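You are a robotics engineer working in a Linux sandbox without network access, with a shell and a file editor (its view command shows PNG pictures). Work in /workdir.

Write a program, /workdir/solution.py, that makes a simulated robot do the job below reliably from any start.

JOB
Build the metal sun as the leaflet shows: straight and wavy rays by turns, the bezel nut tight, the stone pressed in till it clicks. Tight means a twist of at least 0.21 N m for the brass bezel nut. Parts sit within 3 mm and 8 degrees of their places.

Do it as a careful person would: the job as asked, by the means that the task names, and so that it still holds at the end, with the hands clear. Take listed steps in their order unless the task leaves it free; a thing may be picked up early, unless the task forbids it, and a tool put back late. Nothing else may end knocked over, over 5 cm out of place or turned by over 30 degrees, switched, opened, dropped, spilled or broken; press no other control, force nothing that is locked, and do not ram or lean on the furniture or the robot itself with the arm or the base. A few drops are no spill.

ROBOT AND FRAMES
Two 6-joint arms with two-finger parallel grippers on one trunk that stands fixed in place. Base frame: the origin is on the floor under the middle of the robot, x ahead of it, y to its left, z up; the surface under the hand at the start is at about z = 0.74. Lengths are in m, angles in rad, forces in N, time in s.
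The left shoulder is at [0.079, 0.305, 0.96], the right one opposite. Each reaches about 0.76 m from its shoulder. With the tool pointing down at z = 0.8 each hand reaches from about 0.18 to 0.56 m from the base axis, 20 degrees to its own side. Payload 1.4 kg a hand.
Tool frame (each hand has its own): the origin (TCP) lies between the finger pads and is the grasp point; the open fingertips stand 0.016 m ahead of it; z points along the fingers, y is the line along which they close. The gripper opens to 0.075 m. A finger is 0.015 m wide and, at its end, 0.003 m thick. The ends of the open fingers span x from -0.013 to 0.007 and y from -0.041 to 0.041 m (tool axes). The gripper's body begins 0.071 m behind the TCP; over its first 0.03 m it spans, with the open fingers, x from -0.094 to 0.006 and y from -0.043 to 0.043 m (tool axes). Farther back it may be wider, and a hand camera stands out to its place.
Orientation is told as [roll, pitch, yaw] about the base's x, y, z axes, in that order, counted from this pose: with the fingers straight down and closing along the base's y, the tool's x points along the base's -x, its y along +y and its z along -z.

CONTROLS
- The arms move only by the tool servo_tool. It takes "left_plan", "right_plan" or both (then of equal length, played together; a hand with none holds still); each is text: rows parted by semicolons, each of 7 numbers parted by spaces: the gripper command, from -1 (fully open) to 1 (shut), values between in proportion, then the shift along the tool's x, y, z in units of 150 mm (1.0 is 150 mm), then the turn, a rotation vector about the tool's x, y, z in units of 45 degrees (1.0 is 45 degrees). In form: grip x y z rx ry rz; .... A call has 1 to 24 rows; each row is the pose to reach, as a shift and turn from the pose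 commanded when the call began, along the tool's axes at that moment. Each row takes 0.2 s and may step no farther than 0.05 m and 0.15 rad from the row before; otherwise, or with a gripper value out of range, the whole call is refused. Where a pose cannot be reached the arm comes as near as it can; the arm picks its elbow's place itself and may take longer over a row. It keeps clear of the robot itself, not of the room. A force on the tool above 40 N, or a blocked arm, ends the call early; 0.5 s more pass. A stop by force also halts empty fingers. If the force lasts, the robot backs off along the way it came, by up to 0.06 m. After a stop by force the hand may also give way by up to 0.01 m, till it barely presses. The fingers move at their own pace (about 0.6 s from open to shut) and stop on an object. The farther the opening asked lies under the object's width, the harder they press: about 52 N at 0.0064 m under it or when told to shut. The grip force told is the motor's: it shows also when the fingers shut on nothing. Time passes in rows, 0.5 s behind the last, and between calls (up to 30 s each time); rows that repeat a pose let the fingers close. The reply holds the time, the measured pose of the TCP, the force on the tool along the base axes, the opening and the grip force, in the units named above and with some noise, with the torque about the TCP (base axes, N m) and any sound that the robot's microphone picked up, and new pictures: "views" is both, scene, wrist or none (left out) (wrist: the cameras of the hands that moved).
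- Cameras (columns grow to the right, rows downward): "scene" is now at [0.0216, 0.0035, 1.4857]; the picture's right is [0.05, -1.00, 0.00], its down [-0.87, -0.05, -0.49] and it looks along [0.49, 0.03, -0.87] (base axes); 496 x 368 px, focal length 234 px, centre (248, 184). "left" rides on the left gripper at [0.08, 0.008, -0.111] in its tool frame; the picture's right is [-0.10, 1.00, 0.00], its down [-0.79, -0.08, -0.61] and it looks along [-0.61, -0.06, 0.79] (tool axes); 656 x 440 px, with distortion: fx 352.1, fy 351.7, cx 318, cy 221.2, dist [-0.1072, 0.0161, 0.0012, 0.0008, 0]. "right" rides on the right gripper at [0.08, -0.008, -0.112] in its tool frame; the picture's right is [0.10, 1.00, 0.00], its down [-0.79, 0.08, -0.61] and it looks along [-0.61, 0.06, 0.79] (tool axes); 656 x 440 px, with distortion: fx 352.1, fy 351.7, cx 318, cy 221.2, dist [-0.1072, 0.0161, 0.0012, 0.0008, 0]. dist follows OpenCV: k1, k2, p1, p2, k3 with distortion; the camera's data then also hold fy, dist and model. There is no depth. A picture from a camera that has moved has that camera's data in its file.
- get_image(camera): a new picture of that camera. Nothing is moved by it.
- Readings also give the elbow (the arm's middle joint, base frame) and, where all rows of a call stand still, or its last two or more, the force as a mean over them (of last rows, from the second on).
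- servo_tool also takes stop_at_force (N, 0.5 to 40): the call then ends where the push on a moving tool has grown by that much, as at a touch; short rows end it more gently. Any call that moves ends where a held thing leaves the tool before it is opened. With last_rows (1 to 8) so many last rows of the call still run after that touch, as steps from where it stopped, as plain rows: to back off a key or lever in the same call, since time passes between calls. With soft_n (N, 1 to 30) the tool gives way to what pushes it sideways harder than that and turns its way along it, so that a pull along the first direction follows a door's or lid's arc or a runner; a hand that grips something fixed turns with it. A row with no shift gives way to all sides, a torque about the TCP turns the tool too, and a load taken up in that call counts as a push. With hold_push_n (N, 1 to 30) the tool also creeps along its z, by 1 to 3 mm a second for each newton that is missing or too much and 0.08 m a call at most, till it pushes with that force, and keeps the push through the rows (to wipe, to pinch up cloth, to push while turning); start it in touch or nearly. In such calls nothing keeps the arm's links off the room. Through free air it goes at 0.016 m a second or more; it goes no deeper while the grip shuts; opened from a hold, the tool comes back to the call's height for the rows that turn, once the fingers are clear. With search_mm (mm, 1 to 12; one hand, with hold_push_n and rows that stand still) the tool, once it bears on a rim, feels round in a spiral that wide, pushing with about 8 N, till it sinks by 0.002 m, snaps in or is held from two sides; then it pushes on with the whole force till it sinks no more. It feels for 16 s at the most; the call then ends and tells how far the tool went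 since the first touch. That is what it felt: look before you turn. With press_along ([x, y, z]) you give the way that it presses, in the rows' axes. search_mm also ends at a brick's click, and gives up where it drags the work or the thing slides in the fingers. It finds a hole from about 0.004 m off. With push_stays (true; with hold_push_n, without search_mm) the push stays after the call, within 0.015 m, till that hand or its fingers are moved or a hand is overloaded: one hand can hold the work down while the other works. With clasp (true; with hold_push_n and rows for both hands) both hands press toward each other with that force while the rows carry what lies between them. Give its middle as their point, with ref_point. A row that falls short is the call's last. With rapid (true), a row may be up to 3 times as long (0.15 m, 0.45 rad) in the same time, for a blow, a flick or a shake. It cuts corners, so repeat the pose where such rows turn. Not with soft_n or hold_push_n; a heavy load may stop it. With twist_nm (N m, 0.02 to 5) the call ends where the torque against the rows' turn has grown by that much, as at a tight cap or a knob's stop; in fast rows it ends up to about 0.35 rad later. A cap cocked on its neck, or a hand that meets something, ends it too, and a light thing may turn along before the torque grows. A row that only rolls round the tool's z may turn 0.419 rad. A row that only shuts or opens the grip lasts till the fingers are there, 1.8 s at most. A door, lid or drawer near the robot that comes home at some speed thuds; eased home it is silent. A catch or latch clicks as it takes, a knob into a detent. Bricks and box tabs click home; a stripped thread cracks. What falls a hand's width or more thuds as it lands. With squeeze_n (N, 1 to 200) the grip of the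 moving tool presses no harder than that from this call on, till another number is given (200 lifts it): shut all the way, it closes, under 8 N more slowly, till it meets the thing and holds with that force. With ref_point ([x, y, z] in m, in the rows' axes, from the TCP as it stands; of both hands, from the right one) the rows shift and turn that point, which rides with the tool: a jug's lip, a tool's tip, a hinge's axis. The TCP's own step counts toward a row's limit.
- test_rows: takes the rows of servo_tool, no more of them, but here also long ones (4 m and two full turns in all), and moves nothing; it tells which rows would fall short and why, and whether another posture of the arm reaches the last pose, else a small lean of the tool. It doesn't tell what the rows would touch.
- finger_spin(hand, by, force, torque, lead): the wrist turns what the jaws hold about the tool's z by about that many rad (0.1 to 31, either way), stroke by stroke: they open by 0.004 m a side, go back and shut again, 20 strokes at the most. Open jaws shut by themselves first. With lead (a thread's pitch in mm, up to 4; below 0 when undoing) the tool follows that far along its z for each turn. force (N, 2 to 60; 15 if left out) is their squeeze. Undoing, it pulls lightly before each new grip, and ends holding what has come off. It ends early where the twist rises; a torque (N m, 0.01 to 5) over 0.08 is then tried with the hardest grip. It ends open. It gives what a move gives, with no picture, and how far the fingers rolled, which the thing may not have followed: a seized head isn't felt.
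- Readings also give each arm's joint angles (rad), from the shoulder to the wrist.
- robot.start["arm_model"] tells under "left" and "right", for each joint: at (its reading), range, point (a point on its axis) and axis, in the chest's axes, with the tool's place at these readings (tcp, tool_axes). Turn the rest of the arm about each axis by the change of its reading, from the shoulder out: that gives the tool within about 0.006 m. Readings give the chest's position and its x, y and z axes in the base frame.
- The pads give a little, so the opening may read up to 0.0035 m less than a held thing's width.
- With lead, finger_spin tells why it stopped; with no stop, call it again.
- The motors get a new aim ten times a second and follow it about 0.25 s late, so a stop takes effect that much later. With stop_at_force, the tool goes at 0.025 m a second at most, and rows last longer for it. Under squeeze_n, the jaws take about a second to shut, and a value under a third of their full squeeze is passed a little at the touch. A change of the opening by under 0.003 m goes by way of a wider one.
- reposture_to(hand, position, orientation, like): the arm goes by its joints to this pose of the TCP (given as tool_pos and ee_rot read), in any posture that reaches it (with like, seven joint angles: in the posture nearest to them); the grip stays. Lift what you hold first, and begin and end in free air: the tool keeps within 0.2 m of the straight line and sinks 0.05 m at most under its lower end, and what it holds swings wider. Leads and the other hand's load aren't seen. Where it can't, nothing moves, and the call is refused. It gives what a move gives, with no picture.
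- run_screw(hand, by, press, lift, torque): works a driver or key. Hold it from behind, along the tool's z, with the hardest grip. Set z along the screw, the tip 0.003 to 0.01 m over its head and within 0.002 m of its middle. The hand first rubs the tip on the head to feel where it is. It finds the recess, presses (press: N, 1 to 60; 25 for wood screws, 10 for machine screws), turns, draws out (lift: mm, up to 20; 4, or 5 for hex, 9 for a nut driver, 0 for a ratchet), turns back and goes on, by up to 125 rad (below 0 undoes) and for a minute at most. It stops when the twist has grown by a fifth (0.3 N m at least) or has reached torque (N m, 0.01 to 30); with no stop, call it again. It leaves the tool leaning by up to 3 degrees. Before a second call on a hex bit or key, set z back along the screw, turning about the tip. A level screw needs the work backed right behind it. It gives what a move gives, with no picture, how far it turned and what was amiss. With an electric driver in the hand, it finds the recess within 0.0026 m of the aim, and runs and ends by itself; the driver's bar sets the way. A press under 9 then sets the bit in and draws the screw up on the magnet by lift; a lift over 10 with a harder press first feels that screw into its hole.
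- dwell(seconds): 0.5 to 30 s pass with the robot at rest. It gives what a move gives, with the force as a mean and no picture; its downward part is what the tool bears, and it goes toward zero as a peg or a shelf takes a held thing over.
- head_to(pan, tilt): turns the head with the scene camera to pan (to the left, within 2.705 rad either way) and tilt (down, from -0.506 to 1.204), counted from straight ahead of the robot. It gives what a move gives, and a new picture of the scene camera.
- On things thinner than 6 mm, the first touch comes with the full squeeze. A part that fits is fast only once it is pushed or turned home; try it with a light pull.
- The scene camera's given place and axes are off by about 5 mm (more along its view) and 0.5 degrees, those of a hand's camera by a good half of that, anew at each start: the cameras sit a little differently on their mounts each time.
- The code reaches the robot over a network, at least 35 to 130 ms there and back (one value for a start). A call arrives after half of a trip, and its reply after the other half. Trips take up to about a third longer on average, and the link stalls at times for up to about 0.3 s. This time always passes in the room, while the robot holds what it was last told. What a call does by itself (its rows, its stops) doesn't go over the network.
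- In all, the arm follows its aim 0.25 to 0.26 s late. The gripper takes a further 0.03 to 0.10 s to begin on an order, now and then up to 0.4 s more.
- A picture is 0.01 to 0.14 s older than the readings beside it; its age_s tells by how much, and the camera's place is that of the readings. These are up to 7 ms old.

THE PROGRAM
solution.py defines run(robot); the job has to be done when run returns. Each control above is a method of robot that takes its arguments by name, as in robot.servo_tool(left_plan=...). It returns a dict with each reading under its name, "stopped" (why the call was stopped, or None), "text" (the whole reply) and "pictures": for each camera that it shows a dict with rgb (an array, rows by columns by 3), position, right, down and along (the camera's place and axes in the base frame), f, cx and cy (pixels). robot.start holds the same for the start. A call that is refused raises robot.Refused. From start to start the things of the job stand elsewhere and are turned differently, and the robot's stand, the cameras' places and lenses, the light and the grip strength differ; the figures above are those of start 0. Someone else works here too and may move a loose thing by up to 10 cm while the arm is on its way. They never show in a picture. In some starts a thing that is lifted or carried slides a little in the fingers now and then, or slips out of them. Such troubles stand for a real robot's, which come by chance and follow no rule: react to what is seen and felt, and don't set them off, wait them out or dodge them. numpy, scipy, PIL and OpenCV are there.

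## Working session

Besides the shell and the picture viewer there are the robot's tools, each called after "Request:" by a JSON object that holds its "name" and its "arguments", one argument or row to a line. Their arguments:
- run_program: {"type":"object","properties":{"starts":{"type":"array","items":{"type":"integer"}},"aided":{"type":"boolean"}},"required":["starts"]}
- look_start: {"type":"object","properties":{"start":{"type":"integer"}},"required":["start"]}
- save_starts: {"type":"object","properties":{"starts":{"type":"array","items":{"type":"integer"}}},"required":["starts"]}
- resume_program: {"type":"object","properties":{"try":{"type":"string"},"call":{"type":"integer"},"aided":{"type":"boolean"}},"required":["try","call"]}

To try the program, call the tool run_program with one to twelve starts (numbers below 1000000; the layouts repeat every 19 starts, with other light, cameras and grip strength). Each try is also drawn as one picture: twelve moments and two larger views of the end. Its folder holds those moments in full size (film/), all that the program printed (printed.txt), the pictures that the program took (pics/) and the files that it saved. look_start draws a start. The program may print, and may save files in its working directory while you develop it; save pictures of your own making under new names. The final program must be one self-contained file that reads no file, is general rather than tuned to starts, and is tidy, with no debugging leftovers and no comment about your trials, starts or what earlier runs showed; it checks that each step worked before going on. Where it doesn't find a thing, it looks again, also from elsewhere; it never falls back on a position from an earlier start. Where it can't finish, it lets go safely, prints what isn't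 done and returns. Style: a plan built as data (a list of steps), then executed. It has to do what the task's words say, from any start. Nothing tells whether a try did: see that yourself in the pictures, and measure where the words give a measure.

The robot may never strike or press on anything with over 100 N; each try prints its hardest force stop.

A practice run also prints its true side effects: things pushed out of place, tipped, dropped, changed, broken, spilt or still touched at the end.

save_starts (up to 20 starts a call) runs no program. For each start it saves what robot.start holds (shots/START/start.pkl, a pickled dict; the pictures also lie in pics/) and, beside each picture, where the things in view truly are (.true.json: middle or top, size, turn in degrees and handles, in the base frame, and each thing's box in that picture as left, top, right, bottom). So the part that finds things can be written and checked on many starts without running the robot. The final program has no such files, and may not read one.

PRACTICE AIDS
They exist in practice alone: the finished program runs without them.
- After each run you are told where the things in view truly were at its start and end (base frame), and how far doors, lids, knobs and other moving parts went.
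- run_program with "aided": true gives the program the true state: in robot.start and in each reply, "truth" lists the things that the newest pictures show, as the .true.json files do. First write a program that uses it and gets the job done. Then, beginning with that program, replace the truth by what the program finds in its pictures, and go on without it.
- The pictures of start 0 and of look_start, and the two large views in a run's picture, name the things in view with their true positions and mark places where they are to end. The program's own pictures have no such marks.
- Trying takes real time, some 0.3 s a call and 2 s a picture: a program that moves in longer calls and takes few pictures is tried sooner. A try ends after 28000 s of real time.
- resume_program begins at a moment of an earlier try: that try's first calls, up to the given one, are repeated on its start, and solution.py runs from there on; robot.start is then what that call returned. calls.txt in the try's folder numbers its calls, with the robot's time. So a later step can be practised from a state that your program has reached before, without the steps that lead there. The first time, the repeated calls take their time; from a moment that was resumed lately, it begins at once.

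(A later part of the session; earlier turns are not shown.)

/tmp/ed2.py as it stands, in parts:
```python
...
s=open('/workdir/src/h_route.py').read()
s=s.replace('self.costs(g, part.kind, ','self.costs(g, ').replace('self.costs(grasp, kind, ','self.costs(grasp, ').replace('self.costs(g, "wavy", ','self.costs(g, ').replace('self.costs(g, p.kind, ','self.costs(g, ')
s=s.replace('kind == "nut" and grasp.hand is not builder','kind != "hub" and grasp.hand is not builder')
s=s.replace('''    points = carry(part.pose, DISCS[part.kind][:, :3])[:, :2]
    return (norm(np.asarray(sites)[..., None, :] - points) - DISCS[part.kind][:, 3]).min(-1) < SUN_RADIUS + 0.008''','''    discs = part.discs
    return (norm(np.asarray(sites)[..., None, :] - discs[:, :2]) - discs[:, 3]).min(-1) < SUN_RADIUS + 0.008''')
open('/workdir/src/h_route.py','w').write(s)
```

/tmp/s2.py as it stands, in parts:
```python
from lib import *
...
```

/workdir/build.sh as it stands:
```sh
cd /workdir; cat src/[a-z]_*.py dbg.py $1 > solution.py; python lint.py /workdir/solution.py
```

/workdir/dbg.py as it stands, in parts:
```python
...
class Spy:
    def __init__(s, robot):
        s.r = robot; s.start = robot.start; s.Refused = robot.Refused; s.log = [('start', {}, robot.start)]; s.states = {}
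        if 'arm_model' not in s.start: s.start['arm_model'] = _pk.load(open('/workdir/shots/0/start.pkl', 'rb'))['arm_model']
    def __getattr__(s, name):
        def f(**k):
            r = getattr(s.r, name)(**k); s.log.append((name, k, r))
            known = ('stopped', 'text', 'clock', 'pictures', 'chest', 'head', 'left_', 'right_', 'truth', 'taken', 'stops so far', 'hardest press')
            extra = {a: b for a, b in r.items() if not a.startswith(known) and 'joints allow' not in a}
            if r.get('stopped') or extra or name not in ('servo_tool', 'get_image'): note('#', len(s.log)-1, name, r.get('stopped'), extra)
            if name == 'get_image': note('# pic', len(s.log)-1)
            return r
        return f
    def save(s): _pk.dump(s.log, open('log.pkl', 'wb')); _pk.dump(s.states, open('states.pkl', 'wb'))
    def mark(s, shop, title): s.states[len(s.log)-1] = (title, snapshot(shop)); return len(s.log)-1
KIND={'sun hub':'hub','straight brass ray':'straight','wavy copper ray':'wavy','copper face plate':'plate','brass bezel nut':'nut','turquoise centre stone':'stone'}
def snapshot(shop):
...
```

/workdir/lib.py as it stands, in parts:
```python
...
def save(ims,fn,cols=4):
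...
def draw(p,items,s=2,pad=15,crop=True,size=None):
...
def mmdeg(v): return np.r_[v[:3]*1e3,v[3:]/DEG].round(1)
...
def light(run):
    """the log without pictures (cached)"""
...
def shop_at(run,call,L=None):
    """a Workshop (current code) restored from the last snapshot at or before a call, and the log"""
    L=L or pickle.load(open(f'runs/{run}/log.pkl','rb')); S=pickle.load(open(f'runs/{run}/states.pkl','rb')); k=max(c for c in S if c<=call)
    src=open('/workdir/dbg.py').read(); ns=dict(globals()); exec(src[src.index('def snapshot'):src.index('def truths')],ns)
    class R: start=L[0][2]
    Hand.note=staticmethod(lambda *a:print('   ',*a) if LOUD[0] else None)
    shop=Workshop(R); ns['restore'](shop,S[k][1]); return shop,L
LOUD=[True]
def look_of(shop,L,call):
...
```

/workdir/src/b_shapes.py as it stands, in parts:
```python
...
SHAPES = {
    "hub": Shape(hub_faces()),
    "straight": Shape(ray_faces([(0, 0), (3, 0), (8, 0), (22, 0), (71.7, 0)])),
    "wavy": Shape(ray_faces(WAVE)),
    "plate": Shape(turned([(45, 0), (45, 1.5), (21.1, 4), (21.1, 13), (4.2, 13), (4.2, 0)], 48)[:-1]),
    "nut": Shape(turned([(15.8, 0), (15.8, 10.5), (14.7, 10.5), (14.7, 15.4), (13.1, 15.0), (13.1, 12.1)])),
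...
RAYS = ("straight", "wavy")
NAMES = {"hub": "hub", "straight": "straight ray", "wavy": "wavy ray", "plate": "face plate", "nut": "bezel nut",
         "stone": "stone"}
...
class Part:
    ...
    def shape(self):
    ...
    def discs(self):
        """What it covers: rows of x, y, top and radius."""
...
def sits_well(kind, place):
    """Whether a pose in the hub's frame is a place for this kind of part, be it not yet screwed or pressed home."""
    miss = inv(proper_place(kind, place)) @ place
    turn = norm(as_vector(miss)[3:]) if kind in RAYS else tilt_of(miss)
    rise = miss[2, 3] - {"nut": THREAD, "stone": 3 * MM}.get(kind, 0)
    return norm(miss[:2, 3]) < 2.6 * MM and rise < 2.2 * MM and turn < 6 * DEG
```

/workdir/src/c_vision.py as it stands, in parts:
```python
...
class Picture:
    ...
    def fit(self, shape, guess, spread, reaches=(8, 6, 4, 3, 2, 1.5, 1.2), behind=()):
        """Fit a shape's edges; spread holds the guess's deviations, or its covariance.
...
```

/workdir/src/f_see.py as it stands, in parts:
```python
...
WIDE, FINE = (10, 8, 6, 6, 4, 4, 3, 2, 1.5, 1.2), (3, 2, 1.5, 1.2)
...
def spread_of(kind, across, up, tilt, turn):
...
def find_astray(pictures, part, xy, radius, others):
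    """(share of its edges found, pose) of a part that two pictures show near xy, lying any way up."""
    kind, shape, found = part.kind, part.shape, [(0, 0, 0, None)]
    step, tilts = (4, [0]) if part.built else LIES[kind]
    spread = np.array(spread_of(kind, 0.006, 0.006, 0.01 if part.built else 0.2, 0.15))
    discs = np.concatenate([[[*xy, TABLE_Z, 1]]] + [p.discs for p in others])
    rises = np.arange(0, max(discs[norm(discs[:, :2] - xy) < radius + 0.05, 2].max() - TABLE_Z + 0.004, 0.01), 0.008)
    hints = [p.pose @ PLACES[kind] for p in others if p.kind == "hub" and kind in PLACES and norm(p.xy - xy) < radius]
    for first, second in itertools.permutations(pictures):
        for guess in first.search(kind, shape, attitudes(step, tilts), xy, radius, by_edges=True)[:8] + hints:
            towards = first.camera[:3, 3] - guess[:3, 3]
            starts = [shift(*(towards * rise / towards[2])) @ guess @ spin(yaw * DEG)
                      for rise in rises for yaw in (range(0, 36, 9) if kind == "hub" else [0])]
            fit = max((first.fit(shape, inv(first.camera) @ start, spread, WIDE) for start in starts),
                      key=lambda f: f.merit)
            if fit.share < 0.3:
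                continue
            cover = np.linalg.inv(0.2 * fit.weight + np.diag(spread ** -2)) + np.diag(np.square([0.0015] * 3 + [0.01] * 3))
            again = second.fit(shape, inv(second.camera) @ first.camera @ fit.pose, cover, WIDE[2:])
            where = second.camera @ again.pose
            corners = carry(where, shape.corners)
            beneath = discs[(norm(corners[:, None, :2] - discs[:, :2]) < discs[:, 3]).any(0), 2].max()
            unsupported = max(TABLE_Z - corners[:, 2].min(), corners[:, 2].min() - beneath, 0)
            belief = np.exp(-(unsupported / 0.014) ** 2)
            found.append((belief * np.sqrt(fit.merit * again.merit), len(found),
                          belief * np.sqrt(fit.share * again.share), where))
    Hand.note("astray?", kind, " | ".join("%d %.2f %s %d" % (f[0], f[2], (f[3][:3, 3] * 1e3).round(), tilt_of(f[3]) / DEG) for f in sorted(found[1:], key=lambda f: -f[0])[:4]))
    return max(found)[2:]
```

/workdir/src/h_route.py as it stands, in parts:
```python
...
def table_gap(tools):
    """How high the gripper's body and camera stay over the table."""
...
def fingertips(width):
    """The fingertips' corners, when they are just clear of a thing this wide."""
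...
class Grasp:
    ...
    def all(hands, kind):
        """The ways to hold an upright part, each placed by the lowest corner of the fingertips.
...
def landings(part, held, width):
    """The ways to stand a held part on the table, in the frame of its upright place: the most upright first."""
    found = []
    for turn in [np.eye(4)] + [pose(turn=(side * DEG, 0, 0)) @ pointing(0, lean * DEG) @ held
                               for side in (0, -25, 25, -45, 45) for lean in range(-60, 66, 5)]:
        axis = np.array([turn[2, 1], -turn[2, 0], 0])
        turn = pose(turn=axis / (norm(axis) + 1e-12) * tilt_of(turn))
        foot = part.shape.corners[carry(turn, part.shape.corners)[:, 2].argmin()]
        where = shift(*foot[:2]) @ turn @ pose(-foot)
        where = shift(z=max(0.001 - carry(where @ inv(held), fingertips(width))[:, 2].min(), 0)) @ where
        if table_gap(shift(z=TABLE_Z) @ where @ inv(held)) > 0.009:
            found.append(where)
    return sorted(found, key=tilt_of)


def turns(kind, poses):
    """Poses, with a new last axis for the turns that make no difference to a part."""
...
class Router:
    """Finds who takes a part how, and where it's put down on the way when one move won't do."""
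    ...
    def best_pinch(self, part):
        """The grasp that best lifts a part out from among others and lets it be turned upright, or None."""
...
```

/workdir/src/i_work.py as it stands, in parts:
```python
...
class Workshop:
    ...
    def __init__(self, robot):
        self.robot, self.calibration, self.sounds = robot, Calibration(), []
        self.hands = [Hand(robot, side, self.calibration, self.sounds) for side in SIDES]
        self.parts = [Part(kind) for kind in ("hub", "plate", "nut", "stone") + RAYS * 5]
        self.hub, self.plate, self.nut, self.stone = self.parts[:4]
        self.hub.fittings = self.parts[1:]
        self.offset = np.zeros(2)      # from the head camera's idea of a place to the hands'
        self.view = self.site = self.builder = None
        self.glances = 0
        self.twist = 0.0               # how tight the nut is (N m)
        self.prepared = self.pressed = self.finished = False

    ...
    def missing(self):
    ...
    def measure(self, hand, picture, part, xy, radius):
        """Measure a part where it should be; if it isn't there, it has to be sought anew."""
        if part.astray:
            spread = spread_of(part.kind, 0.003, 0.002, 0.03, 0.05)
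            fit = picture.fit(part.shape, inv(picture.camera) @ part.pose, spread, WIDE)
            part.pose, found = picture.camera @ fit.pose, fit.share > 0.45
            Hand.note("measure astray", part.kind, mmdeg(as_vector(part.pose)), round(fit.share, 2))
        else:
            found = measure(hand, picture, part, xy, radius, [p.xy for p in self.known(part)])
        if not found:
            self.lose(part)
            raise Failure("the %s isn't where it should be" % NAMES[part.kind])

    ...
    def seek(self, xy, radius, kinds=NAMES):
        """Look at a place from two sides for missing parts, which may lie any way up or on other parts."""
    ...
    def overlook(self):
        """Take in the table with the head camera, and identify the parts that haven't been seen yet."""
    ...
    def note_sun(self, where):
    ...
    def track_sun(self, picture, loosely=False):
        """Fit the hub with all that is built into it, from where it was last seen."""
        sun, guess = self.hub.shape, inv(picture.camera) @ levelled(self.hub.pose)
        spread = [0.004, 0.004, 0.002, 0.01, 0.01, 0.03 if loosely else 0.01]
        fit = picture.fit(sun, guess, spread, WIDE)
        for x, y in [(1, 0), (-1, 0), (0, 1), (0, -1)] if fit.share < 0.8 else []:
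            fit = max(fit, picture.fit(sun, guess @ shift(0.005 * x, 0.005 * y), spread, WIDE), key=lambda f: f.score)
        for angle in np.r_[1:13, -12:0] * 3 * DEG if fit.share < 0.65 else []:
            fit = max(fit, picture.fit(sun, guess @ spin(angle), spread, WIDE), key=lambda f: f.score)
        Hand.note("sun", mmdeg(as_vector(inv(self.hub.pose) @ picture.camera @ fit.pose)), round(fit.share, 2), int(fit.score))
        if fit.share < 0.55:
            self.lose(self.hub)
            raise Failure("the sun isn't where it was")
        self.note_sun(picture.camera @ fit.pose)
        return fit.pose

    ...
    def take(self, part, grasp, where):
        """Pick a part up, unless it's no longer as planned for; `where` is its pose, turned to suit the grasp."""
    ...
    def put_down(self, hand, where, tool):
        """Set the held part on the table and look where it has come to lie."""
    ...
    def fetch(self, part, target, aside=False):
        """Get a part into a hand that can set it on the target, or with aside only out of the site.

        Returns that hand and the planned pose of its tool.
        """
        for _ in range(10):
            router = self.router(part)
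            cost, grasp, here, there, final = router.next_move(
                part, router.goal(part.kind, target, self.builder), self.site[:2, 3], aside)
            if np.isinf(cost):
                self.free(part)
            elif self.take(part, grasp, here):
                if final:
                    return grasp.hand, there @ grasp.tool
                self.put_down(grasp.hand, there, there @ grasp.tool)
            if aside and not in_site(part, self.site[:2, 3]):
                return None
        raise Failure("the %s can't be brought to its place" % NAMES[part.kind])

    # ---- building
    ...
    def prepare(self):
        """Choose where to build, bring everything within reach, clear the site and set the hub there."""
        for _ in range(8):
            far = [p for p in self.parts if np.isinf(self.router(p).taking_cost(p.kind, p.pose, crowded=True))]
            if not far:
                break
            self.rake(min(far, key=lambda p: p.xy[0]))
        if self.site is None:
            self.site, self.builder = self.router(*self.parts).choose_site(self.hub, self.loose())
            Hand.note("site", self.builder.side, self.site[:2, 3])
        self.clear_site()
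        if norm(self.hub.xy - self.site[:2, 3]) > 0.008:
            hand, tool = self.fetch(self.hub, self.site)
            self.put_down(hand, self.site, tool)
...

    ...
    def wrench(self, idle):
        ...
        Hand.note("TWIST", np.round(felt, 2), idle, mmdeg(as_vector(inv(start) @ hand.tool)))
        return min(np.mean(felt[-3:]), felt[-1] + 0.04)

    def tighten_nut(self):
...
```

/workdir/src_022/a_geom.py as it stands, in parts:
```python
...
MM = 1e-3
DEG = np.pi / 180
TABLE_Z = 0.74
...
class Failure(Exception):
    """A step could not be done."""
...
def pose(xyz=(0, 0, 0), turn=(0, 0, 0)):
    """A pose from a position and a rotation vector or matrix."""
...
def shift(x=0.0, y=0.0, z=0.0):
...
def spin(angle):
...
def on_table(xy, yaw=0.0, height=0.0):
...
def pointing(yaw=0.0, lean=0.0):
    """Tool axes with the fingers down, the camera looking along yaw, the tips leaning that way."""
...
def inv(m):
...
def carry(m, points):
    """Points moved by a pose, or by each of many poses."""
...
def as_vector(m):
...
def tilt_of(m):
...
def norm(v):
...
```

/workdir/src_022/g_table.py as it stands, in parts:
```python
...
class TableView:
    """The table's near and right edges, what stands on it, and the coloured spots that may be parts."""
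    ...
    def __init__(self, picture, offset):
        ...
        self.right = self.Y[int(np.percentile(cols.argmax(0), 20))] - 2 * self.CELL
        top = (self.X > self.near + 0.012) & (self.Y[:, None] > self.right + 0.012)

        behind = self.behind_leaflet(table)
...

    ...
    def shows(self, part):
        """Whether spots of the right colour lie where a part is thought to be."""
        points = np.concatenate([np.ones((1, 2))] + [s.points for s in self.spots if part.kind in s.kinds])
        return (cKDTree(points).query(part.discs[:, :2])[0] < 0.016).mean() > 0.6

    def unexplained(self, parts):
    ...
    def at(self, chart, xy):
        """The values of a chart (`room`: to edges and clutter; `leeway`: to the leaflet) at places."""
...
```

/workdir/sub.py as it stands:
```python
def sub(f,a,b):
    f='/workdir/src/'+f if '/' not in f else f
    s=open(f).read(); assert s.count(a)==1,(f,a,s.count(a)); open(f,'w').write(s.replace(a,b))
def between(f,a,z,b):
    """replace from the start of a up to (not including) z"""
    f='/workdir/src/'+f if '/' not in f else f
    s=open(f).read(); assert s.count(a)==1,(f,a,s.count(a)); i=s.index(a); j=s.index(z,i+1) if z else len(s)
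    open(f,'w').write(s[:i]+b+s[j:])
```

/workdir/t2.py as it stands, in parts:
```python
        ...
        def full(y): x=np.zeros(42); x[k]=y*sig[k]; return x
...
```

```bash
cd /workdir && cat > /tmp/e2.py <<'EOF'
from sub import *
sub('f_see.py','''            found.append((belief * np.sqrt(fit.merit * again.merit), len(found),
''','''            likelihood = belief * (1 - 0.05 * tilt_of(where) * (kind not in RAYS))
            found.append((likelihood * np.sqrt(fit.merit * again.merit), len(found),
''')
sub('b_shapes.py','"stone": 3 * MM}','"stone": 3.5 * MM}')
EOF
./py /tmp/e2.py; timeout 500 ./py /tmp/s2.py | grep start
cat > /tmp/s3.py <<'EOF'
from lib import *
ims=[]
for run,c in [('022_start14',683),('022_start17',669),('022_start0',836)]:
    shop,L=shop_at(run,c); h,p=look_of(shop,L,c)
    # the hub's pose as last tracked: follow the pictures of this step
    S=pickle.load(open(f'runs/{run}/states.pkl','rb')); k=max(x for x in S if x<=c); LOUD[0]=False
    for j in range(k,c):
        if L[j][0]=='get_image' and j>c-14: shop.track_sun(look_of(shop,L,j)[1],loosely=True)
    h,p=look_of(shop,L,c); LOUD[0]=True; t=time.time()
    try: shop.track_sun(p,loosely=True)
    except Failure as e: print(run,e)
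    print(run,round(time.time()-t,1)); del L
EOF
timeout 500 ./py /tmp/s3.py
```

```text
022_start6 0.84 [ 0.9  0.8 34.7  1.8 -0.4 -0. ] 2 3.6
022_start6 0.86 [-0.3 -1.9 37.1  0.4  0.7  0. ] 1 3.2
022_start3 0.81 [ 0.9 -0.6 35.4  1.3 -0.1  0. ] 1 3.4
022_start3 0.81 [-0.9  0.2 36.5  2.  -0.   0. ] 2 2.9
022_start8 0.8 [ 0.9 -0.  34.8  0.7 -0.8 -0. ] 1 3.2
022_start8 0.85 [ 0.3  0.1 35.9  1.  -0.6 -0. ] 1 3.2
022_start14 0.78 [ 1.5  1.9 35.3 -0.2  0.8  0. ] 1 3.0
022_start14 0.84 [ 2.5 -0.6 36.5 -0.5  1.   0. ] 1 2.9
022_start17 0.85 [ 1.9 -0.5 36.   1.9  1.3 -0. ] 3 3.2
022_start17 0.79 [ 0.7 -1.2 36.   1.6  1.9 -0.1] 3 3.0Traceback (most recent call last):
  File "/tmp/s3.py", line 10, in <module>
    try: shop.track_sun(p,loosely=True)
         ~~~~~~~~~~~~~~^^^^^^^^^^^^^^^^
  File "/workdir/src/i_work.py", line 180, in track_sun
    sun, guess = self.hub.shape, inv(picture.camera) @ levelled(self.hub.pose)
                                                       ~~~~~~~~^^^^^^^^^^^^^^^
  File "/workdir/src/a_geom.py", line 104, in levelled
    return pose(m[:3, 3], (0, 0, yaw_of(m)))
                ~^^^^^^^
TypeError: 'NoneType' object is not subscriptable
```

```bash
cd /workdir && for s in 14 17 0; do grep -B7 -A5 "TROUBLE the sun isn" runs/022_start$s/dbg.txt | grep -v descend | cut -c1-170; echo; done
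```

```text
# pic 662
sun [ 0.5 -0.6  0.2 -0.2  1.  -0.1] 0.79 3174
sits nut [-0.  -0.   0.4  0.5 -0.5 -0. ] 0.82
TWIST [0.13 0.15 0.17 0.22 0.18 0.26 0.25 0.24 0.32 0.3  0.27 0.27] 0.05 [ 6.1  2.2  0.2  1.9 -0.8 18.5]
# pic 683
sun [-2.9 -1.8 -1.6  0.7 -0.1 -9.1] 0.39 833
TROUBLE the sun isn't where it was
===== set the stone on the bezel 683
# 685 head_to None {}
survey 2 [-7.5  1.6] ['hub']
# pic 687
# pic 689

sun [-0.1 -0.4  0.  -0.3  0.6 -0.6] 0.81 3253
sits nut [ 0.   0.   1.1  0.1 -0.9  0. ] 0.86
TWIST [0.08 0.14 0.19 0.21 0.21 0.32 0.24 0.28 0.29 0.32 0.32 0.36] 0.06 [ 5.2  2.7 -0.1  1.7 -1.5 17.4]
# pic 669
sun [-0.6  3.3 -0.8  1.4 -0.3 -3. ] 0.41 1035
TROUBLE the sun isn't where it was
===== set the stone on the bezel 669
# 671 head_to None {}
survey 2 [ 0.4 -2.1] ['hub']
# pic 673
# pic 675

take r plate 0 0.0 0.0422 0.0433
# pic 573
held plate [ 0.8 -0.3  0.1  0.1 -0.1  0. ] 0.87 623 626
sun [ -2.7  -0.2   1.1   0.2   0.2 -15. ] 0.15 239
TROUBLE the sun isn't where it was
===== put the face plate on 573
put away plate 0 [340. 120. 740.   0.   0. 162.]
# pic 581
measure r plate [345.1 115.6 740.8   0.1   0.1  -0. ] 0.87
# 583 head_to None {}
--
take r plate 0 0.0 0.0422 0.0433
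# pic 597
held plate [-1.   0.8 -1.   0.   0.1 -0. ] 0.82 601 623
sun [ 0.  -1.3  1.2  0.  -0.2 14.9] 0.15 245
TROUBLE the sun isn't where it was
===== put the face plate on 597
put away plate 0 [340. 100. 740.   0.   0.   0.]
# pic 604
measure r plate [345.1  97.  740.4   0.1   0.2  -0.2] 0.87
# 606 head_to None {}
--
take r plate 0 0.0 0.0422 0.0421
# pic 620
held plate [-0.   0.2 -0.4  0.1  0.1 -0. ] 0.82 558 563
sun [ 7.7 -1.9 -0.8  0.2 -0.5 -0.8] 0.26 459
TROUBLE the sun isn't where it was
===== put the face plate on 620
put away plate 0 [ 340. -320.  740.    0.    0.    0.]
# pic 627
measure r plate [ 341.  -320.   740.8   -0.     0.2    0.2] 0.9
# 629 head_to None {}
--
sun [-0.6 -0.2 -0.1 -0.2 -0.   0.3] 0.85 3523
sits nut [-0.  -0.   0.2 -0.8  0.1  0. ] 0.68
TWIST [0.06 0.16 0.14 0.19 0.21 0.26 0.26 0.3  0.32 0.31 0.28] 0.05 [ 6.   3.   0.2  1.6 -0.3 15.8]
# pic 836
sun [ 2.9  0.  -1.6  0.1  0.7 -3.1] 0.36 817
TROUBLE the sun isn't where it was
===== set the stone on the bezel 836
# 839 head_to None {}
survey 2 [-4.7 -0.7] ['hub']
# pic 842
# pic 844
```

```bash
cd /workdir && cat > /tmp/e2.py <<'EOF'
from sub import *
sub('i_work.py','''        for angle in np.r_[1:13, -12:0] * 3 * DEG if fit.share < 0.65 else []:
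            fit = max(fit, picture.fit(sun, guess @ spin(angle), spread, WIDE), key=lambda f: f.score)
''','''        for centre in fit.pose, guess, None:
            centre = fit.pose if centre is None else centre
            for angle in np.r_[1:13, -12:0] * 3 * DEG if fit.share < 0.65 else []:
                fit = max(fit, picture.fit(sun, centre @ spin(angle), spread, WIDE), key=lambda f: f.score)
''')
EOF
./py /tmp/e2.py
cat > /tmp/s3.py <<'EOF'
from lib import *
ims=[]
for run,c,prev in [('022_start14',683,662),('022_start17',669,None),('022_start0',836,None),('022_start0',573,0),('022_start0',597,0),('022_start0',620,0)]:
    shop,L=shop_at(run,c-1)
    S=pickle.load(open(f'runs/{run}/states.pkl','rb')); k=max(x for x in S if x<c); LOUD[0]=False
    for j in range(k,c) if prev!=0 else []:
        if L[j][0]=='get_image' and j>c-45: shop.track_sun(look_of(shop,L,j)[1],loosely=True)
    h,p=look_of(shop,L,c); LOUD[0]=True; t=time.time(); old=shop.hub.pose; shape=shop.hub.shape
    try: shop.track_sun(p,loosely=True)
    except Failure as e: print(run,e)
    print(run,round(time.time()-t,1)); del L
    ims.append(draw(p,[(shape,inv(p.camera)@old)]+([(shape,inv(p.camera)@shop.hub.pose)] if shop.hub.pose is not None else []),crop=False,s=.8))
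save(ims,'v/a.png',3)
EOF
timeout 500 ./py /tmp/s3.py
```

```text
    sun [-4.8 -5.4 -3.4  0.8 -0.6 -7.9] 0.69 1912
022_start14 14.8
    sun [-2.7  6.5 -1.9 -0.3  0.1 -6.6] 0.71 2160
022_start17 6.3
    sun [ 7.6 -2.  -1.5 -0.7  0.6 -7. ] 0.75 2400
022_start0 14.7
    sun [-2.2 -1.2 -0.8  0.2  0.5 21.6] 0.18 345
022_start0 the sun isn't where it was
022_start0 9.6Traceback (most recent call last):
  File "/tmp/s3.py", line 9, in <module>
    try: shop.track_sun(p,loosely=True)
         ~~~~~~~~~~~~~~^^^^^^^^^^^^^^^^
  File "/workdir/src/i_work.py", line 180, in track_sun
    sun, guess = self.hub.shape, inv(picture.camera) @ levelled(self.hub.pose)
                                                       ~~~~~~~~^^^^^^^^^^^^^^^
  File "/workdir/src/a_geom.py", line 104, in levelled
    return pose(m[:3, 3], (0, 0, yaw_of(m)))
                ~^^^^^^^
TypeError: 'NoneType' object is not subscriptable
```

```bash
cd /workdir && cat > /tmp/e2.py <<'EOF'
from sub import *
sub('i_work.py','''        for centre in fit.pose, guess, None:
            centre = fit.pose if centre is None else centre
            for angle in np.r_[1:13, -12:0] * 3 * DEG if fit.share < 0.65 else []:
                fit = max(fit, picture.fit(sun, centre @ spin(angle), spread, WIDE), key=lambda f: f.score)
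''','''        for centre in guess, fit.pose:
            for angle in np.r_[1:13, -12:0] * 3 * DEG if fit.share < 0.65 else []:
                fit = max(fit, picture.fit(sun, centre @ spin(angle), spread, WIDE), key=lambda f: f.score)
''')
sub('i_work.py','''        return min(np.mean(felt[-3:]), felt[-1] + 0.04)
''','''        self.note_sun(shift(*(hand.tool - start)[:2, 3]) @ self.hub.pose)
        return min(np.mean(felt[-3:]), felt[-1] + 0.04)
''')
EOF
./py /tmp/e2.py
cat > /tmp/s3.py <<'EOF'
from lib import *
for run,c,d in [('022_start14',683,(6.1,2.2)),('022_start17',669,(5.2,2.7)),('022_start0',836,(6,3))]:
    shop,L=shop_at(run,c-1)
    S=pickle.load(open(f'runs/{run}/states.pkl','rb')); k=max(x for x in S if x<c); LOUD[0]=False
    for j in range(k,c):
        if L[j][0]=='get_image' and j>c-45: shop.track_sun(look_of(shop,L,j)[1],loosely=True); last=j
    h=shop.builder; T=[]
    for j in range(last+1,c):
        if 'left_tool_pos' in L[j][2]: h.take(L[j][2]); T.append((j,h.tool,h.width,L[j][2][h.side+'_moment'][2]))
    G=[t for t in T if t[2]<0.033]; print([(t[0],((t[1]-G[0][1])[:2,3]*1e3).round(1).tolist()) for t in G])
    old=shop.hub.pose; shop.note_sun(shift(*(G[-2][1]-G[1][1])[:2,3])@shop.hub.pose)
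    h,p=look_of(shop,L,c); LOUD[0]=True; t=time.time()
    try: shop.track_sun(p,loosely=True)
    except Failure as e: print(run,e)
    print(run,round(time.time()-t,1),((shop.hub.pose-old)[:2,3]*1e3).round(1)); del L
EOF
timeout 500 ./py /tmp/s3.py
```

```text
[(664, [0.0, 0.0]), (665, [-0.9, 1.6]), (666, [-1.6, 0.8]), (667, [-1.6, 0.0]), (668, [-1.5, 0.5]), (669, [-1.3, 0.7]), (670, [-1.6, 0.4]), (671, [-1.8, 0.7]), (672, [-1.5, -0.0]), (673, [-2.0, 0.7]), (674, [-2.8, -0.5]), (675, [-2.3, -0.6]), (676, [-3.1, -2.3]), (677, [-3.9, -4.1]), (678, [-3.6, -4.7])]
    sun [-0.7 -0.8 -2.7  0.7 -0.9 -7.9] 0.69 1989
022_start14 5.5 [-3.5 -6.8]
[(650, [0.0, 0.0]), (651, [-0.7, 1.0]), (652, [-0.7, 0.2]), (653, [-0.6, 0.6]), (654, [-1.4, 0.2]), (655, [-0.9, 0.1]), (656, [-1.1, 0.2]), (657, [-1.3, 0.5]), (658, [-1.6, 0.0]), (659, [-1.6, -0.1]), (660, [-2.1, -0.4]), (661, [-3.6, -0.4]), (662, [-4.1, -1.3]), (663, [-5.5, -2.2]), (664, [-4.2, -2.3])]
    sun [-0.6  1.3 -1.5 -0.1  0.2 -6.6] 0.71 2188
022_start17 6.1 [-5.9 -4.2]
[(818, [0.0, 0.0]), (819, [-1.4, 0.1]), (820, [-1.4, -1.5]), (821, [-1.3, -1.7]), (822, [-1.1, -1.9]), (823, [-1.0, -1.6]), (824, [-1.0, -1.4]), (825, [-1.0, -1.9]), (826, [-1.3, -1.6]), (827, [-1.4, -2.1]), (828, [-1.9, -3.0]), (829, [-1.8, -4.3]), (830, [-2.7, -6.5]), (831, [-1.2, -6.6])]
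    sun [ 1.1 -0.5 -1.4 -0.5  0.5 -7.1] 0.76 2408
022_start0 5.5 [-1.8 -7.7]
```

```bash
cd /workdir && cat > /tmp/e2.py <<'EOF'
from sub import *
# shows
sub('g_table.py','''        top = (self.X > self.near + 0.012) & (self.Y[:, None] > self.right + 0.012)
''','''        self.top = top = (self.X > self.near + 0.012) & (self.Y[:, None] > self.right + 0.012)
''')
sub('g_table.py','''        """Whether spots of the right colour lie where a part is thought to be."""
        points = np.concatenate([np.ones((1, 2))] + [s.points for s in self.spots if part.kind in s.kinds])
        return (cKDTree(points).query(part.discs[:, :2])[0] < 0.016).mean() > 0.6
''','''        """Whether spots of the right colour lie where a part is thought to be; the table's rim can't be judged."""
        points = np.concatenate([np.ones((1, 2))] + [s.points for s in self.spots if part.kind in s.kinds])
        places = part.discs[:, :2]
        return ((cKDTree(points).query(places)[0] < 0.016) | ~self.at(self.top, places - 0.006)).mean() > 0.6
''')
# astray measure
sub('i_work.py','''            spread = spread_of(part.kind, 0.003, 0.002, 0.03, 0.05)
            fit = picture.fit(part.shape, inv(picture.camera) @ part.pose, spread, WIDE)
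''','''            spread = spread_of(part.kind, 0.003, 0.002, 0.03, 0.05)
            fit = max((picture.fit(part.shape, inv(picture.camera) @ shift(*step) @ part.pose, spread, WIDE)
                       for step in itertools.product(np.arange(-2, 3) * 0.006, repeat=2)), key=lambda f: f.merit)
''')
# duplicates
sub('f_see.py','''            corners = carry(where, shape.corners)
''','''            corners = carry(where, shape.corners)
            if any(p.kind == kind and norm(carry(p.pose, shape.corners) - corners).max() < 0.012 for p in others):
                continue
''')
# landings
sub('h_route.py','''    """The ways to stand a held part on the table, in the frame of its upright place: the most upright first."""''',
'''    """The ways to stand a held part on the table, in the frame of its upright place: upright and low ones first."""''')
sub('h_route.py','''    return sorted(found, key=tilt_of)
''','''    return sorted(found, key=lambda where: tilt_of(where) + 60 * carry(where, part.shape.corners.mean(0))[2])
''')
# site
sub('i_work.py','''        self.view = self.site = self.builder = None
''','''        self.view = self.builder = None
        self.site = on_table((1, 1))   # where the sun is built; off the table till that is chosen
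''')
sub('i_work.py','''        if self.site is None:
''','''        if self.builder is None:
''')
# watch
sub('i_work.py','''                self.put_down(grasp.hand, there, there @ grasp.tool)
            if aside''','''                self.put_down(grasp.hand, there, there @ grasp.tool)
                self.overlook()
                if self.missing():
                    raise Failure("the %s has been moved" % NAMES[self.missing()[0].kind])
            if aside''')
EOF
./py /tmp/e2.py
cat > /tmp/e3.py <<'EOF'
from sub import *
sub('/workdir/dbg.py',"s.log = [('start', {}, robot.start)]; s.states = {}","s.log = []; s.states = {}; s.f = open('log.pkl', 'wb'); s.f.write(b'\\x80\\x03].'); s.add(('start', {}, robot.start))")
sub('/workdir/dbg.py',"s.log.append((name, k, r))","s.add((name, k, r))")
sub('/workdir/dbg.py',"    def save(s): _pk.dump(s.log, open('log.pkl', 'wb')); _pk.dump(s.states, open('states.pkl', 'wb'))",
"""    def add(s, e):
        s.f.seek(-1, 1); s.f.write(_pk.dumps(e, protocol=3)[2:-1] + b'a.'); s.f.flush()
        s.log.append((e[0], e[1], {a: b for a, b in e[2].items() if a != 'pictures'}))
    def save(s): _pk.dump(s.states, open('states.pkl', 'wb'))""")
sub('/workdir/dbg.py',"s.states[len(s.log)-1] = (title, snapshot(shop)); return","s.states[len(s.log)-1] = (title, snapshot(shop)); s.save(); return")
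EOF
./py /tmp/e3.py
cat > /tmp/s4.py <<'EOF'
import pickle as _pk, numpy as np
f=open('/tmp/l.pkl','wb'); f.write(b'\x80\x03].')
for i in range(3):
    e=('a',{'x':i},{'rgb':np.full((4,4,3),i,np.uint8),'t':'abc'}); f.seek(-1,1); f.write(_pk.dumps(e,protocol=3)[2:-1]+b'a.'); f.flush()
print([(a,b,c['rgb'].sum()) for a,b,c in _pk.load(open('/tmp/l.pkl','rb'))])
EOF
./py /tmp/s4.py; sh build.sh x3.py; cat x3.py; grep -n -B3 -A3 "put away" runs/022_*/dbg.txt | grep "put away" | cut -c1-140
```

```text
[('a', {'x': 0}, np.uint64(0)), ('a', {'x': 1}, np.uint64(48)), ('a', {'x': 2}, np.uint64(96))]
_run=run
def run(robot):
    robot=Spy(robot)
    try: _run(robot)
    finally: robot.save()
runs/022_start0/dbg.txt:669:put away plate 0 [340. 120. 740.   0.   0. 162.]
runs/022_start0/dbg.txt:689:put away plate 0 [340. 100. 740.   0.   0.   0.]
runs/022_start0/dbg.txt:709:put away plate 0 [ 340. -320.  740.    0.    0.    0.]
runs/022_start14/dbg.txt:86:put away wavy 0 [468.  100.  744.9   0.    0.   60. ]
runs/022_start14/dbg.txt:555:put away wavy 0 [ 551.  140.  740.   -0.   -0. -120.]
runs/022_start5/dbg.txt:108:put away stone 0 [ 540. -160.  740.   -0.   -0. -180.]
runs/022_start8/dbg.txt:330:put away straight 45 [423.3  16.7 775.3 -13.8  45.1 -56.7]
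runs/022_start8/dbg.txt:373:put away straight 74 [ 386.2  -22.6  804.4   69.    61.7 -115.8]
runs/022_start8/dbg.txt:454:put away straight 72 [404.5  -0.2 804.  -77.   25.6  85. ]
runs/022_start8/dbg.txt:617:put away wavy 0 [460. 380. 740.   0.   0.   0.]
```

```bash
cd /workdir && sed -n 318,336p runs/022_start8/dbg.txt | cut -c1-200; cat > /tmp/s5.py <<'EOF'
from lib import *
shop,L=shop_at('022_start8',300,light('022_start8'))
for kind in ('straight','wavy','nut','stone'):
  for roll in (90,170,-170,40):
    sh=SHAPES[kind]; R=pose(turn=(roll*DEG,0,0)); z=-carry(R,sh.corners)[:,2].min()
    for xy,yaw in (((0.38,-0.15),0.3),((0.38,-0.15),1.8)):
        part=Part(kind,on_table(xy,yaw,z)@R,astray=True)
        class V: 
            room=np.ones((500,254)); right=-1; X=TableView.X; Y=TableView.Y; leeway=np.ones((500,254)); at=TableView.at; CELL=TableView.CELL
        r=Router(shop.hands,V(),[Part('nut',on_table((0.6,0.5)))]); g=r.best_pinch(part)
        if g is None: print(kind,roll,'none'); continue
        Ls=landings(part,inv(g.tool),g.width)
        print(kind,roll,g.hand.side,round(g.lean/DEG),round(g.width*1e3,1),[ (mmdeg(as_vector(w))[2:5].tolist(),round(carry(w,sh.corners.mean(0))[2]*1e3)) for w in Ls[:3]])
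EOF
timeout 500 ./py /tmp/s5.py
```

```text
ADOPT wavy [ 307.9 -107.5  740.2    1.1    0.4 -108.7] 1  
astray? straight 48 0.42 [355.   7. 752.] 92 | 43 0.34 [363.   6. 755.] 86 | 39 0.42 [363.  18. 754.] 158 | 37 0.37 [364.  20. 744.] 92
# pic 309
# pic 311
astray? straight 345 0.97 [382.  39. 752.] 90 | 342 0.97 [383.  39. 752.] 90 | 209 0.79 [390.  39. 752.] 89 | 148 0.62 [391.  40. 748.] 95
ADOPT straight [382.3  38.7 751.9 -66.2  69.4 -58.2] 90 astray 
# pic 313
measure astray straight [383.5  39.8 751.4 -66.4  69.5 -57.6] 0.94
descend [ 1.1 -2.3 -0.8 -0.2 -0.5 -0.4] [-1. -0.  0.  5. -1.  1.]
descend [-1.3 -1.7 -1.6  0.1  0.4 -0.2] [-2. -5.  5.  2. -0.  1.]
descend [-0.3 -1.8  0.7  0.2  0.1 -0.2] [-3. -6. 12. -3. -1.  1.]
take l straight 0 0.0 0.0104 0.0097
put away straight 45 [423.3  16.7 775.3 -13.8  45.1 -56.7]
# 325 head_to None {}
survey 8 [-7.7 -1.2] ['straight', 'wavy']
# pic 327
# pic 329
astray? straight 
astray? wavy 
straight 90 right 0 10.5 [([6.4, 45.0, 0.0], 10), ([7.7, 44.8, 3.9], 10), ([6.3, 44.8, -3.9], 11)]
straight 90 right 0 10.5 [([6.4, 45.0, -0.0], 10), ([7.7, 44.8, 3.9], 10), ([6.3, 44.8, -3.9], 11)]
straight 170 right 44 19.0 [([13.9, 125.0, -1.9], 11), ([15.0, 124.7, 7.5], 12), ([16.1, 123.3, 16.7], 12)]
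straight 170 right 44 19.0 [([13.9, 125.0, -1.9], 11), ([15.0, 124.7, 7.5], 12), ([16.1, 123.3, 16.7], 12)]
straight -170 right 44 19.0 [([13.9, -125.0, -1.9], 11), ([15.0, -124.7, 7.5], 12), ([16.1, -123.3, 16.7], 12)]
straight -170 right 44 19.0 [([13.9, -125.0, -1.9], 11), ([15.0, -124.7, 7.5], 12), ([16.1, -123.3, 16.7], 12)]
straight 40 right 0 18.6 [([8.3, 0.0, 0.0], 13), ([6.0, 15.0, 0.0], 11), ([7.0, 14.9, 4.6], 11)]
straight 40 right 0 18.6 [([8.3, 0.0, 0.0], 13), ([6.0, 15.0, -0.0], 11), ([7.0, 14.9, 4.6], 11)]
wavy 90 right 0 10.5 [([7.5, 45.0, 0.0], 11), ([6.3, 44.8, -3.9], 12), ([9.8, 44.8, 3.9], 12)]
wavy 90 right 0 10.5 [([7.5, 45.0, -0.0], 11), ([6.3, 44.8, -3.9], 12), ([9.8, 44.8, 3.9], 12)]
wavy 170 right 44 20.8 [([12.5, 125.0, -1.9], 10), ([14.8, 124.7, 7.5], 11), ([17.1, 123.3, 16.7], 12)]
wavy 170 right 44 20.8 [([12.5, 125.0, -1.9], 10), ([14.8, 124.7, 7.5], 11), ([17.1, 123.3, 16.7], 12)]
wavy -170 right 44 20.8 [([20.4, -120.9, 25.4], 13), ([19.1, -123.3, 16.7], 13), ([22.9, -117.8, 33.4], 14)]
wavy -170 right -38 19.6 [([18.7, -121.5, 23.7], 11), ([22.2, -118.4, 31.8], 13), ([41.9, 67.0, 67.3], 22)]
wavy 40 right 0 20.0 [([9.6, 0.0, 0.0], 14), ([9.2, 14.5, 9.2], 10), ([7.9, 14.9, 4.6], 11)]
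wavy 40 right 0 20.0 [([9.6, 0.0, 0.0], 14), ([9.2, 14.5, 9.2], 10), ([7.9, 14.9, 4.6], 11)]
nut 90 right -38 31.6 [([1.9, 7.0, 0.0], 12), ([3.3, 12.0, 0.0], 14), ([4.6, 17.0, 0.0], 15)]
nut 90 right -20 31.6 [([6.7, 25.0, 0.0], 16), ([7.9, 30.0, 0.0], 17), ([9.0, 23.4, 25.8], 18)]
nut 170 right 44 31.6 [([15.6, 81.0, 0.0], 17), ([15.8, 86.0, 0.0], 16), ([16.0, 82.4, -38.4], 16)]
nut 170 right -38 32.7 [([15.8, 72.5, 50.1], 16), ([16.1, 46.9, 79.1], 16), ([16.2, 76.9, 51.6], 16)]
nut -170 left 44 31.6 [([15.6, -81.0, -0.0], 17), ([15.8, -86.0, -0.0], 16), ([16.0, -82.4, 38.4], 16)]
nut -170 right 44 31.6 [([15.6, -81.0, -0.0], 17), ([15.8, -86.0, -0.0], 16), ([16.0, -82.4, 38.4], 16)]
nut 40 right 0 31.6 [([0.0, 0.0, 0.0], 11), ([0.0, 0.0, 0.0], 11), ([1.4, 5.0, 0.0], 12)]
nut 40 right 0 31.6 [([0.0, 0.0, 0.0], 11), ([0.0, 0.0, -0.0], 11), ([1.4, 5.0, -0.0], 12)]
stone 90 right -38 25.9 [([1.6, 7.0, 0.0], 12), ([2.7, 12.0, 0.0], 13), ([3.8, 17.0, 0.0], 14)]
stone 90 right -20 25.9 [([5.5, 25.0, 0.0], 15), ([6.5, 30.0, 0.0], 15), ([7.4, 23.4, 25.8], 16)]
stone 170 right -38 26.4 [([13.0, 76.7, -43.9], 13), ([13.5, 86.1, -7.3], 14), ([13.3, 81.3, -45.7], 13)]
stone 170 right -38 26.9 [([13.0, 46.9, 79.1], 13), ([13.9, 72.5, 50.1], 14), ([14.2, 76.9, 51.6], 14)]
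stone -170 right -38 26.4 [([13.0, -76.7, 43.9], 13), ([13.5, -86.1, 7.3], 14), ([13.3, -81.3, 45.7], 13)]
stone -170 right -38 26.9 [([13.0, -46.9, -79.1], 13), ([13.9, -72.5, -50.1], 14), ([14.2, -76.9, -51.6], 14)]
stone 40 right 0 25.8 [([0.0, 0.0, 0.0], 10), ([0.0, 0.0, 0.0], 10), ([1.1, 5.0, 0.0], 11)]
stone 40 right 0 25.8 [([0.0, 0.0, 0.0], 10), ([0.0, 0.0, -0.0], 10), ([1.1, 5.0, -0.0], 11)]
```

```bash
cd /workdir && cat > /tmp/e2.py <<'EOF'
from sub import *
between('h_route.py','def landings(','def turns(','''def landings(part, held, width):
    """The ways to stand a held part on the table, in the frame of its upright place, the best first.

    Best are those from which it sinks upright after a short fall; then come the least tilted.
    """
    corners, middle, found = part.shape.corners, part.shape.corners.mean(0), []
    for turn in [np.eye(4)] + [pose(turn=(side * DEG, 0, 0)) @ pointing(0, lean * DEG) @ held
                               for side in (0, -25, 25, -45, 45) for lean in range(-60, 66, 5)]:
        axis = np.array([turn[2, 1], -turn[2, 0], 0])
        turn = pose(turn=axis / (norm(axis) + 1e-12) * tilt_of(turn))
        foot = corners[carry(turn, corners)[:, 2].argmin()]
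        where = shift(*foot[:2]) @ turn @ pose(-foot)
        where = shift(z=max(0.001 - carry(where @ inv(held), fingertips(width))[:, 2].min(), 0)) @ where
        if table_gap(shift(z=TABLE_Z) @ where @ inv(held)) > 0.009:
            plumb = (middle - where[2, :3] * middle[2] / max(where[2, 2], 1e-6))[:2]
            rights_itself = ((plumb > corners.min(0)[:2]) & (plumb < corners.max(0)[:2])).all()
            found.append((tilt_of(where) + (60 * carry(where, middle)[2] if rights_itself else 10), len(found), where))
    return [where for _, _, where in sorted(found)]


''')
EOF
./py /tmp/e2.py; timeout 500 ./py /tmp/s5.py | grep -v -E "^(nut|stone) (40|-170)"
```

```text
straight 90 right 0 10.5 [([6.4, 45.0, 0.0], 10), ([7.7, 44.8, 3.9], 10), ([6.3, 44.8, -3.9], 11)]
straight 90 right 0 10.5 [([6.4, 45.0, -0.0], 10), ([7.7, 44.8, 3.9], 10), ([6.3, 44.8, -3.9], 11)]
straight 170 right 44 19.0 [([69.6, -3.3, 76.1], 57), ([70.9, -2.2, 81.1], 58), ([65.3, 33.6, 75.0], 53)]
straight 170 right 44 19.0 [([69.6, -3.3, 76.1], 57), ([70.9, -2.2, 81.1], 58), ([65.3, 33.6, 75.0], 53)]
straight -170 right 44 19.0 [([69.6, 3.3, 76.1], 57), ([70.9, 2.2, 81.1], 58), ([65.3, -33.6, 75.0], 53)]
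straight -170 right 44 19.0 [([69.6, 3.3, 76.1], 57), ([70.9, 2.2, 81.1], 58), ([65.3, -33.6, 75.0], 53)]
straight 40 right 0 18.6 [([8.3, 0.0, 0.0], 13), ([6.0, 15.0, 0.0], 11), ([7.0, 14.9, 4.6], 11)]
straight 40 right 0 18.6 [([8.3, 0.0, 0.0], 13), ([6.0, 15.0, -0.0], 11), ([7.0, 14.9, 4.6], 11)]
wavy 90 right 0 10.5 [([7.5, 45.0, 0.0], 11), ([6.3, 44.8, -3.9], 12), ([9.8, 44.8, 3.9], 12)]
wavy 90 right 0 10.5 [([7.5, 45.0, -0.0], 11), ([6.3, 44.8, -3.9], 12), ([9.8, 44.8, 3.9], 12)]
wavy 170 right 44 20.8 [([61.0, -2.2, 81.1], 34), ([61.5, -1.0, 86.1], 34), ([54.5, 36.4, 78.7], 30)]
wavy 170 right 44 20.8 [([61.0, -2.2, 81.1], 34), ([61.5, -1.0, 86.1], 34), ([54.5, 36.4, 78.7], 30)]
wavy -170 right 44 20.8 [([60.8, 2.2, 81.1], 34), ([61.4, 1.0, 86.1], 34), ([58.2, -36.4, 78.7], 33)]
wavy -170 right -38 19.6 [([57.5, -31.6, 72.0], 33), ([47.0, -53.8, 55.5], 28), ([47.5, -56.5, 57.8], 28)]
wavy 40 right 0 20.0 [([9.6, 0.0, 0.0], 14), ([9.2, 14.5, 9.2], 10), ([7.9, 14.9, 4.6], 11)]
wavy 40 right 0 20.0 [([9.6, 0.0, 0.0], 14), ([9.2, 14.5, 9.2], 10), ([7.9, 14.9, 4.6], 11)]
nut 90 right -38 31.6 [([1.9, 7.0, 0.0], 12), ([3.3, 12.0, 0.0], 14), ([4.6, 17.0, 0.0], 15)]
nut 90 right -20 31.6 [([6.7, 25.0, 0.0], 16), ([7.9, 30.0, 0.0], 17), ([9.0, 23.4, 25.8], 18)]
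nut 170 right 44 31.6 [([15.6, 81.0, 0.0], 17), ([15.8, 86.0, 0.0], 16), ([16.0, 82.4, -38.4], 16)]
nut 170 right -38 32.7 [([19.4, 82.5, 21.8], 20), ([15.8, 72.5, 50.1], 16), ([19.6, 86.0, 21.8], 20)]
stone 90 right -38 25.9 [([1.6, 7.0, 0.0], 12), ([2.7, 12.0, 0.0], 13), ([3.8, 17.0, 0.0], 14)]
stone 90 right -20 25.9 [([5.5, 25.0, 0.0], 15), ([6.5, 30.0, 0.0], 15), ([7.4, 23.4, 25.8], 16)]
stone 170 right -38 26.4 [([17.1, 82.3, 22.4], 18), ([13.5, 86.1, -7.3], 14), ([13.0, 76.7, -43.9], 13)]
stone 170 right -38 26.9 [([17.4, 82.5, 21.8], 18), ([13.9, 72.5, 50.1], 14), ([17.7, 86.0, 21.8], 18)]
```

```bash
cd /workdir && sh build.sh x3.py && rm -rf src_023 && cp -r src src_023
free -m
```

```text
               total        used        free      shared  buff/cache   available
Mem:            3984         376        2962          13         876        3608
Swap:              0           0           0
```

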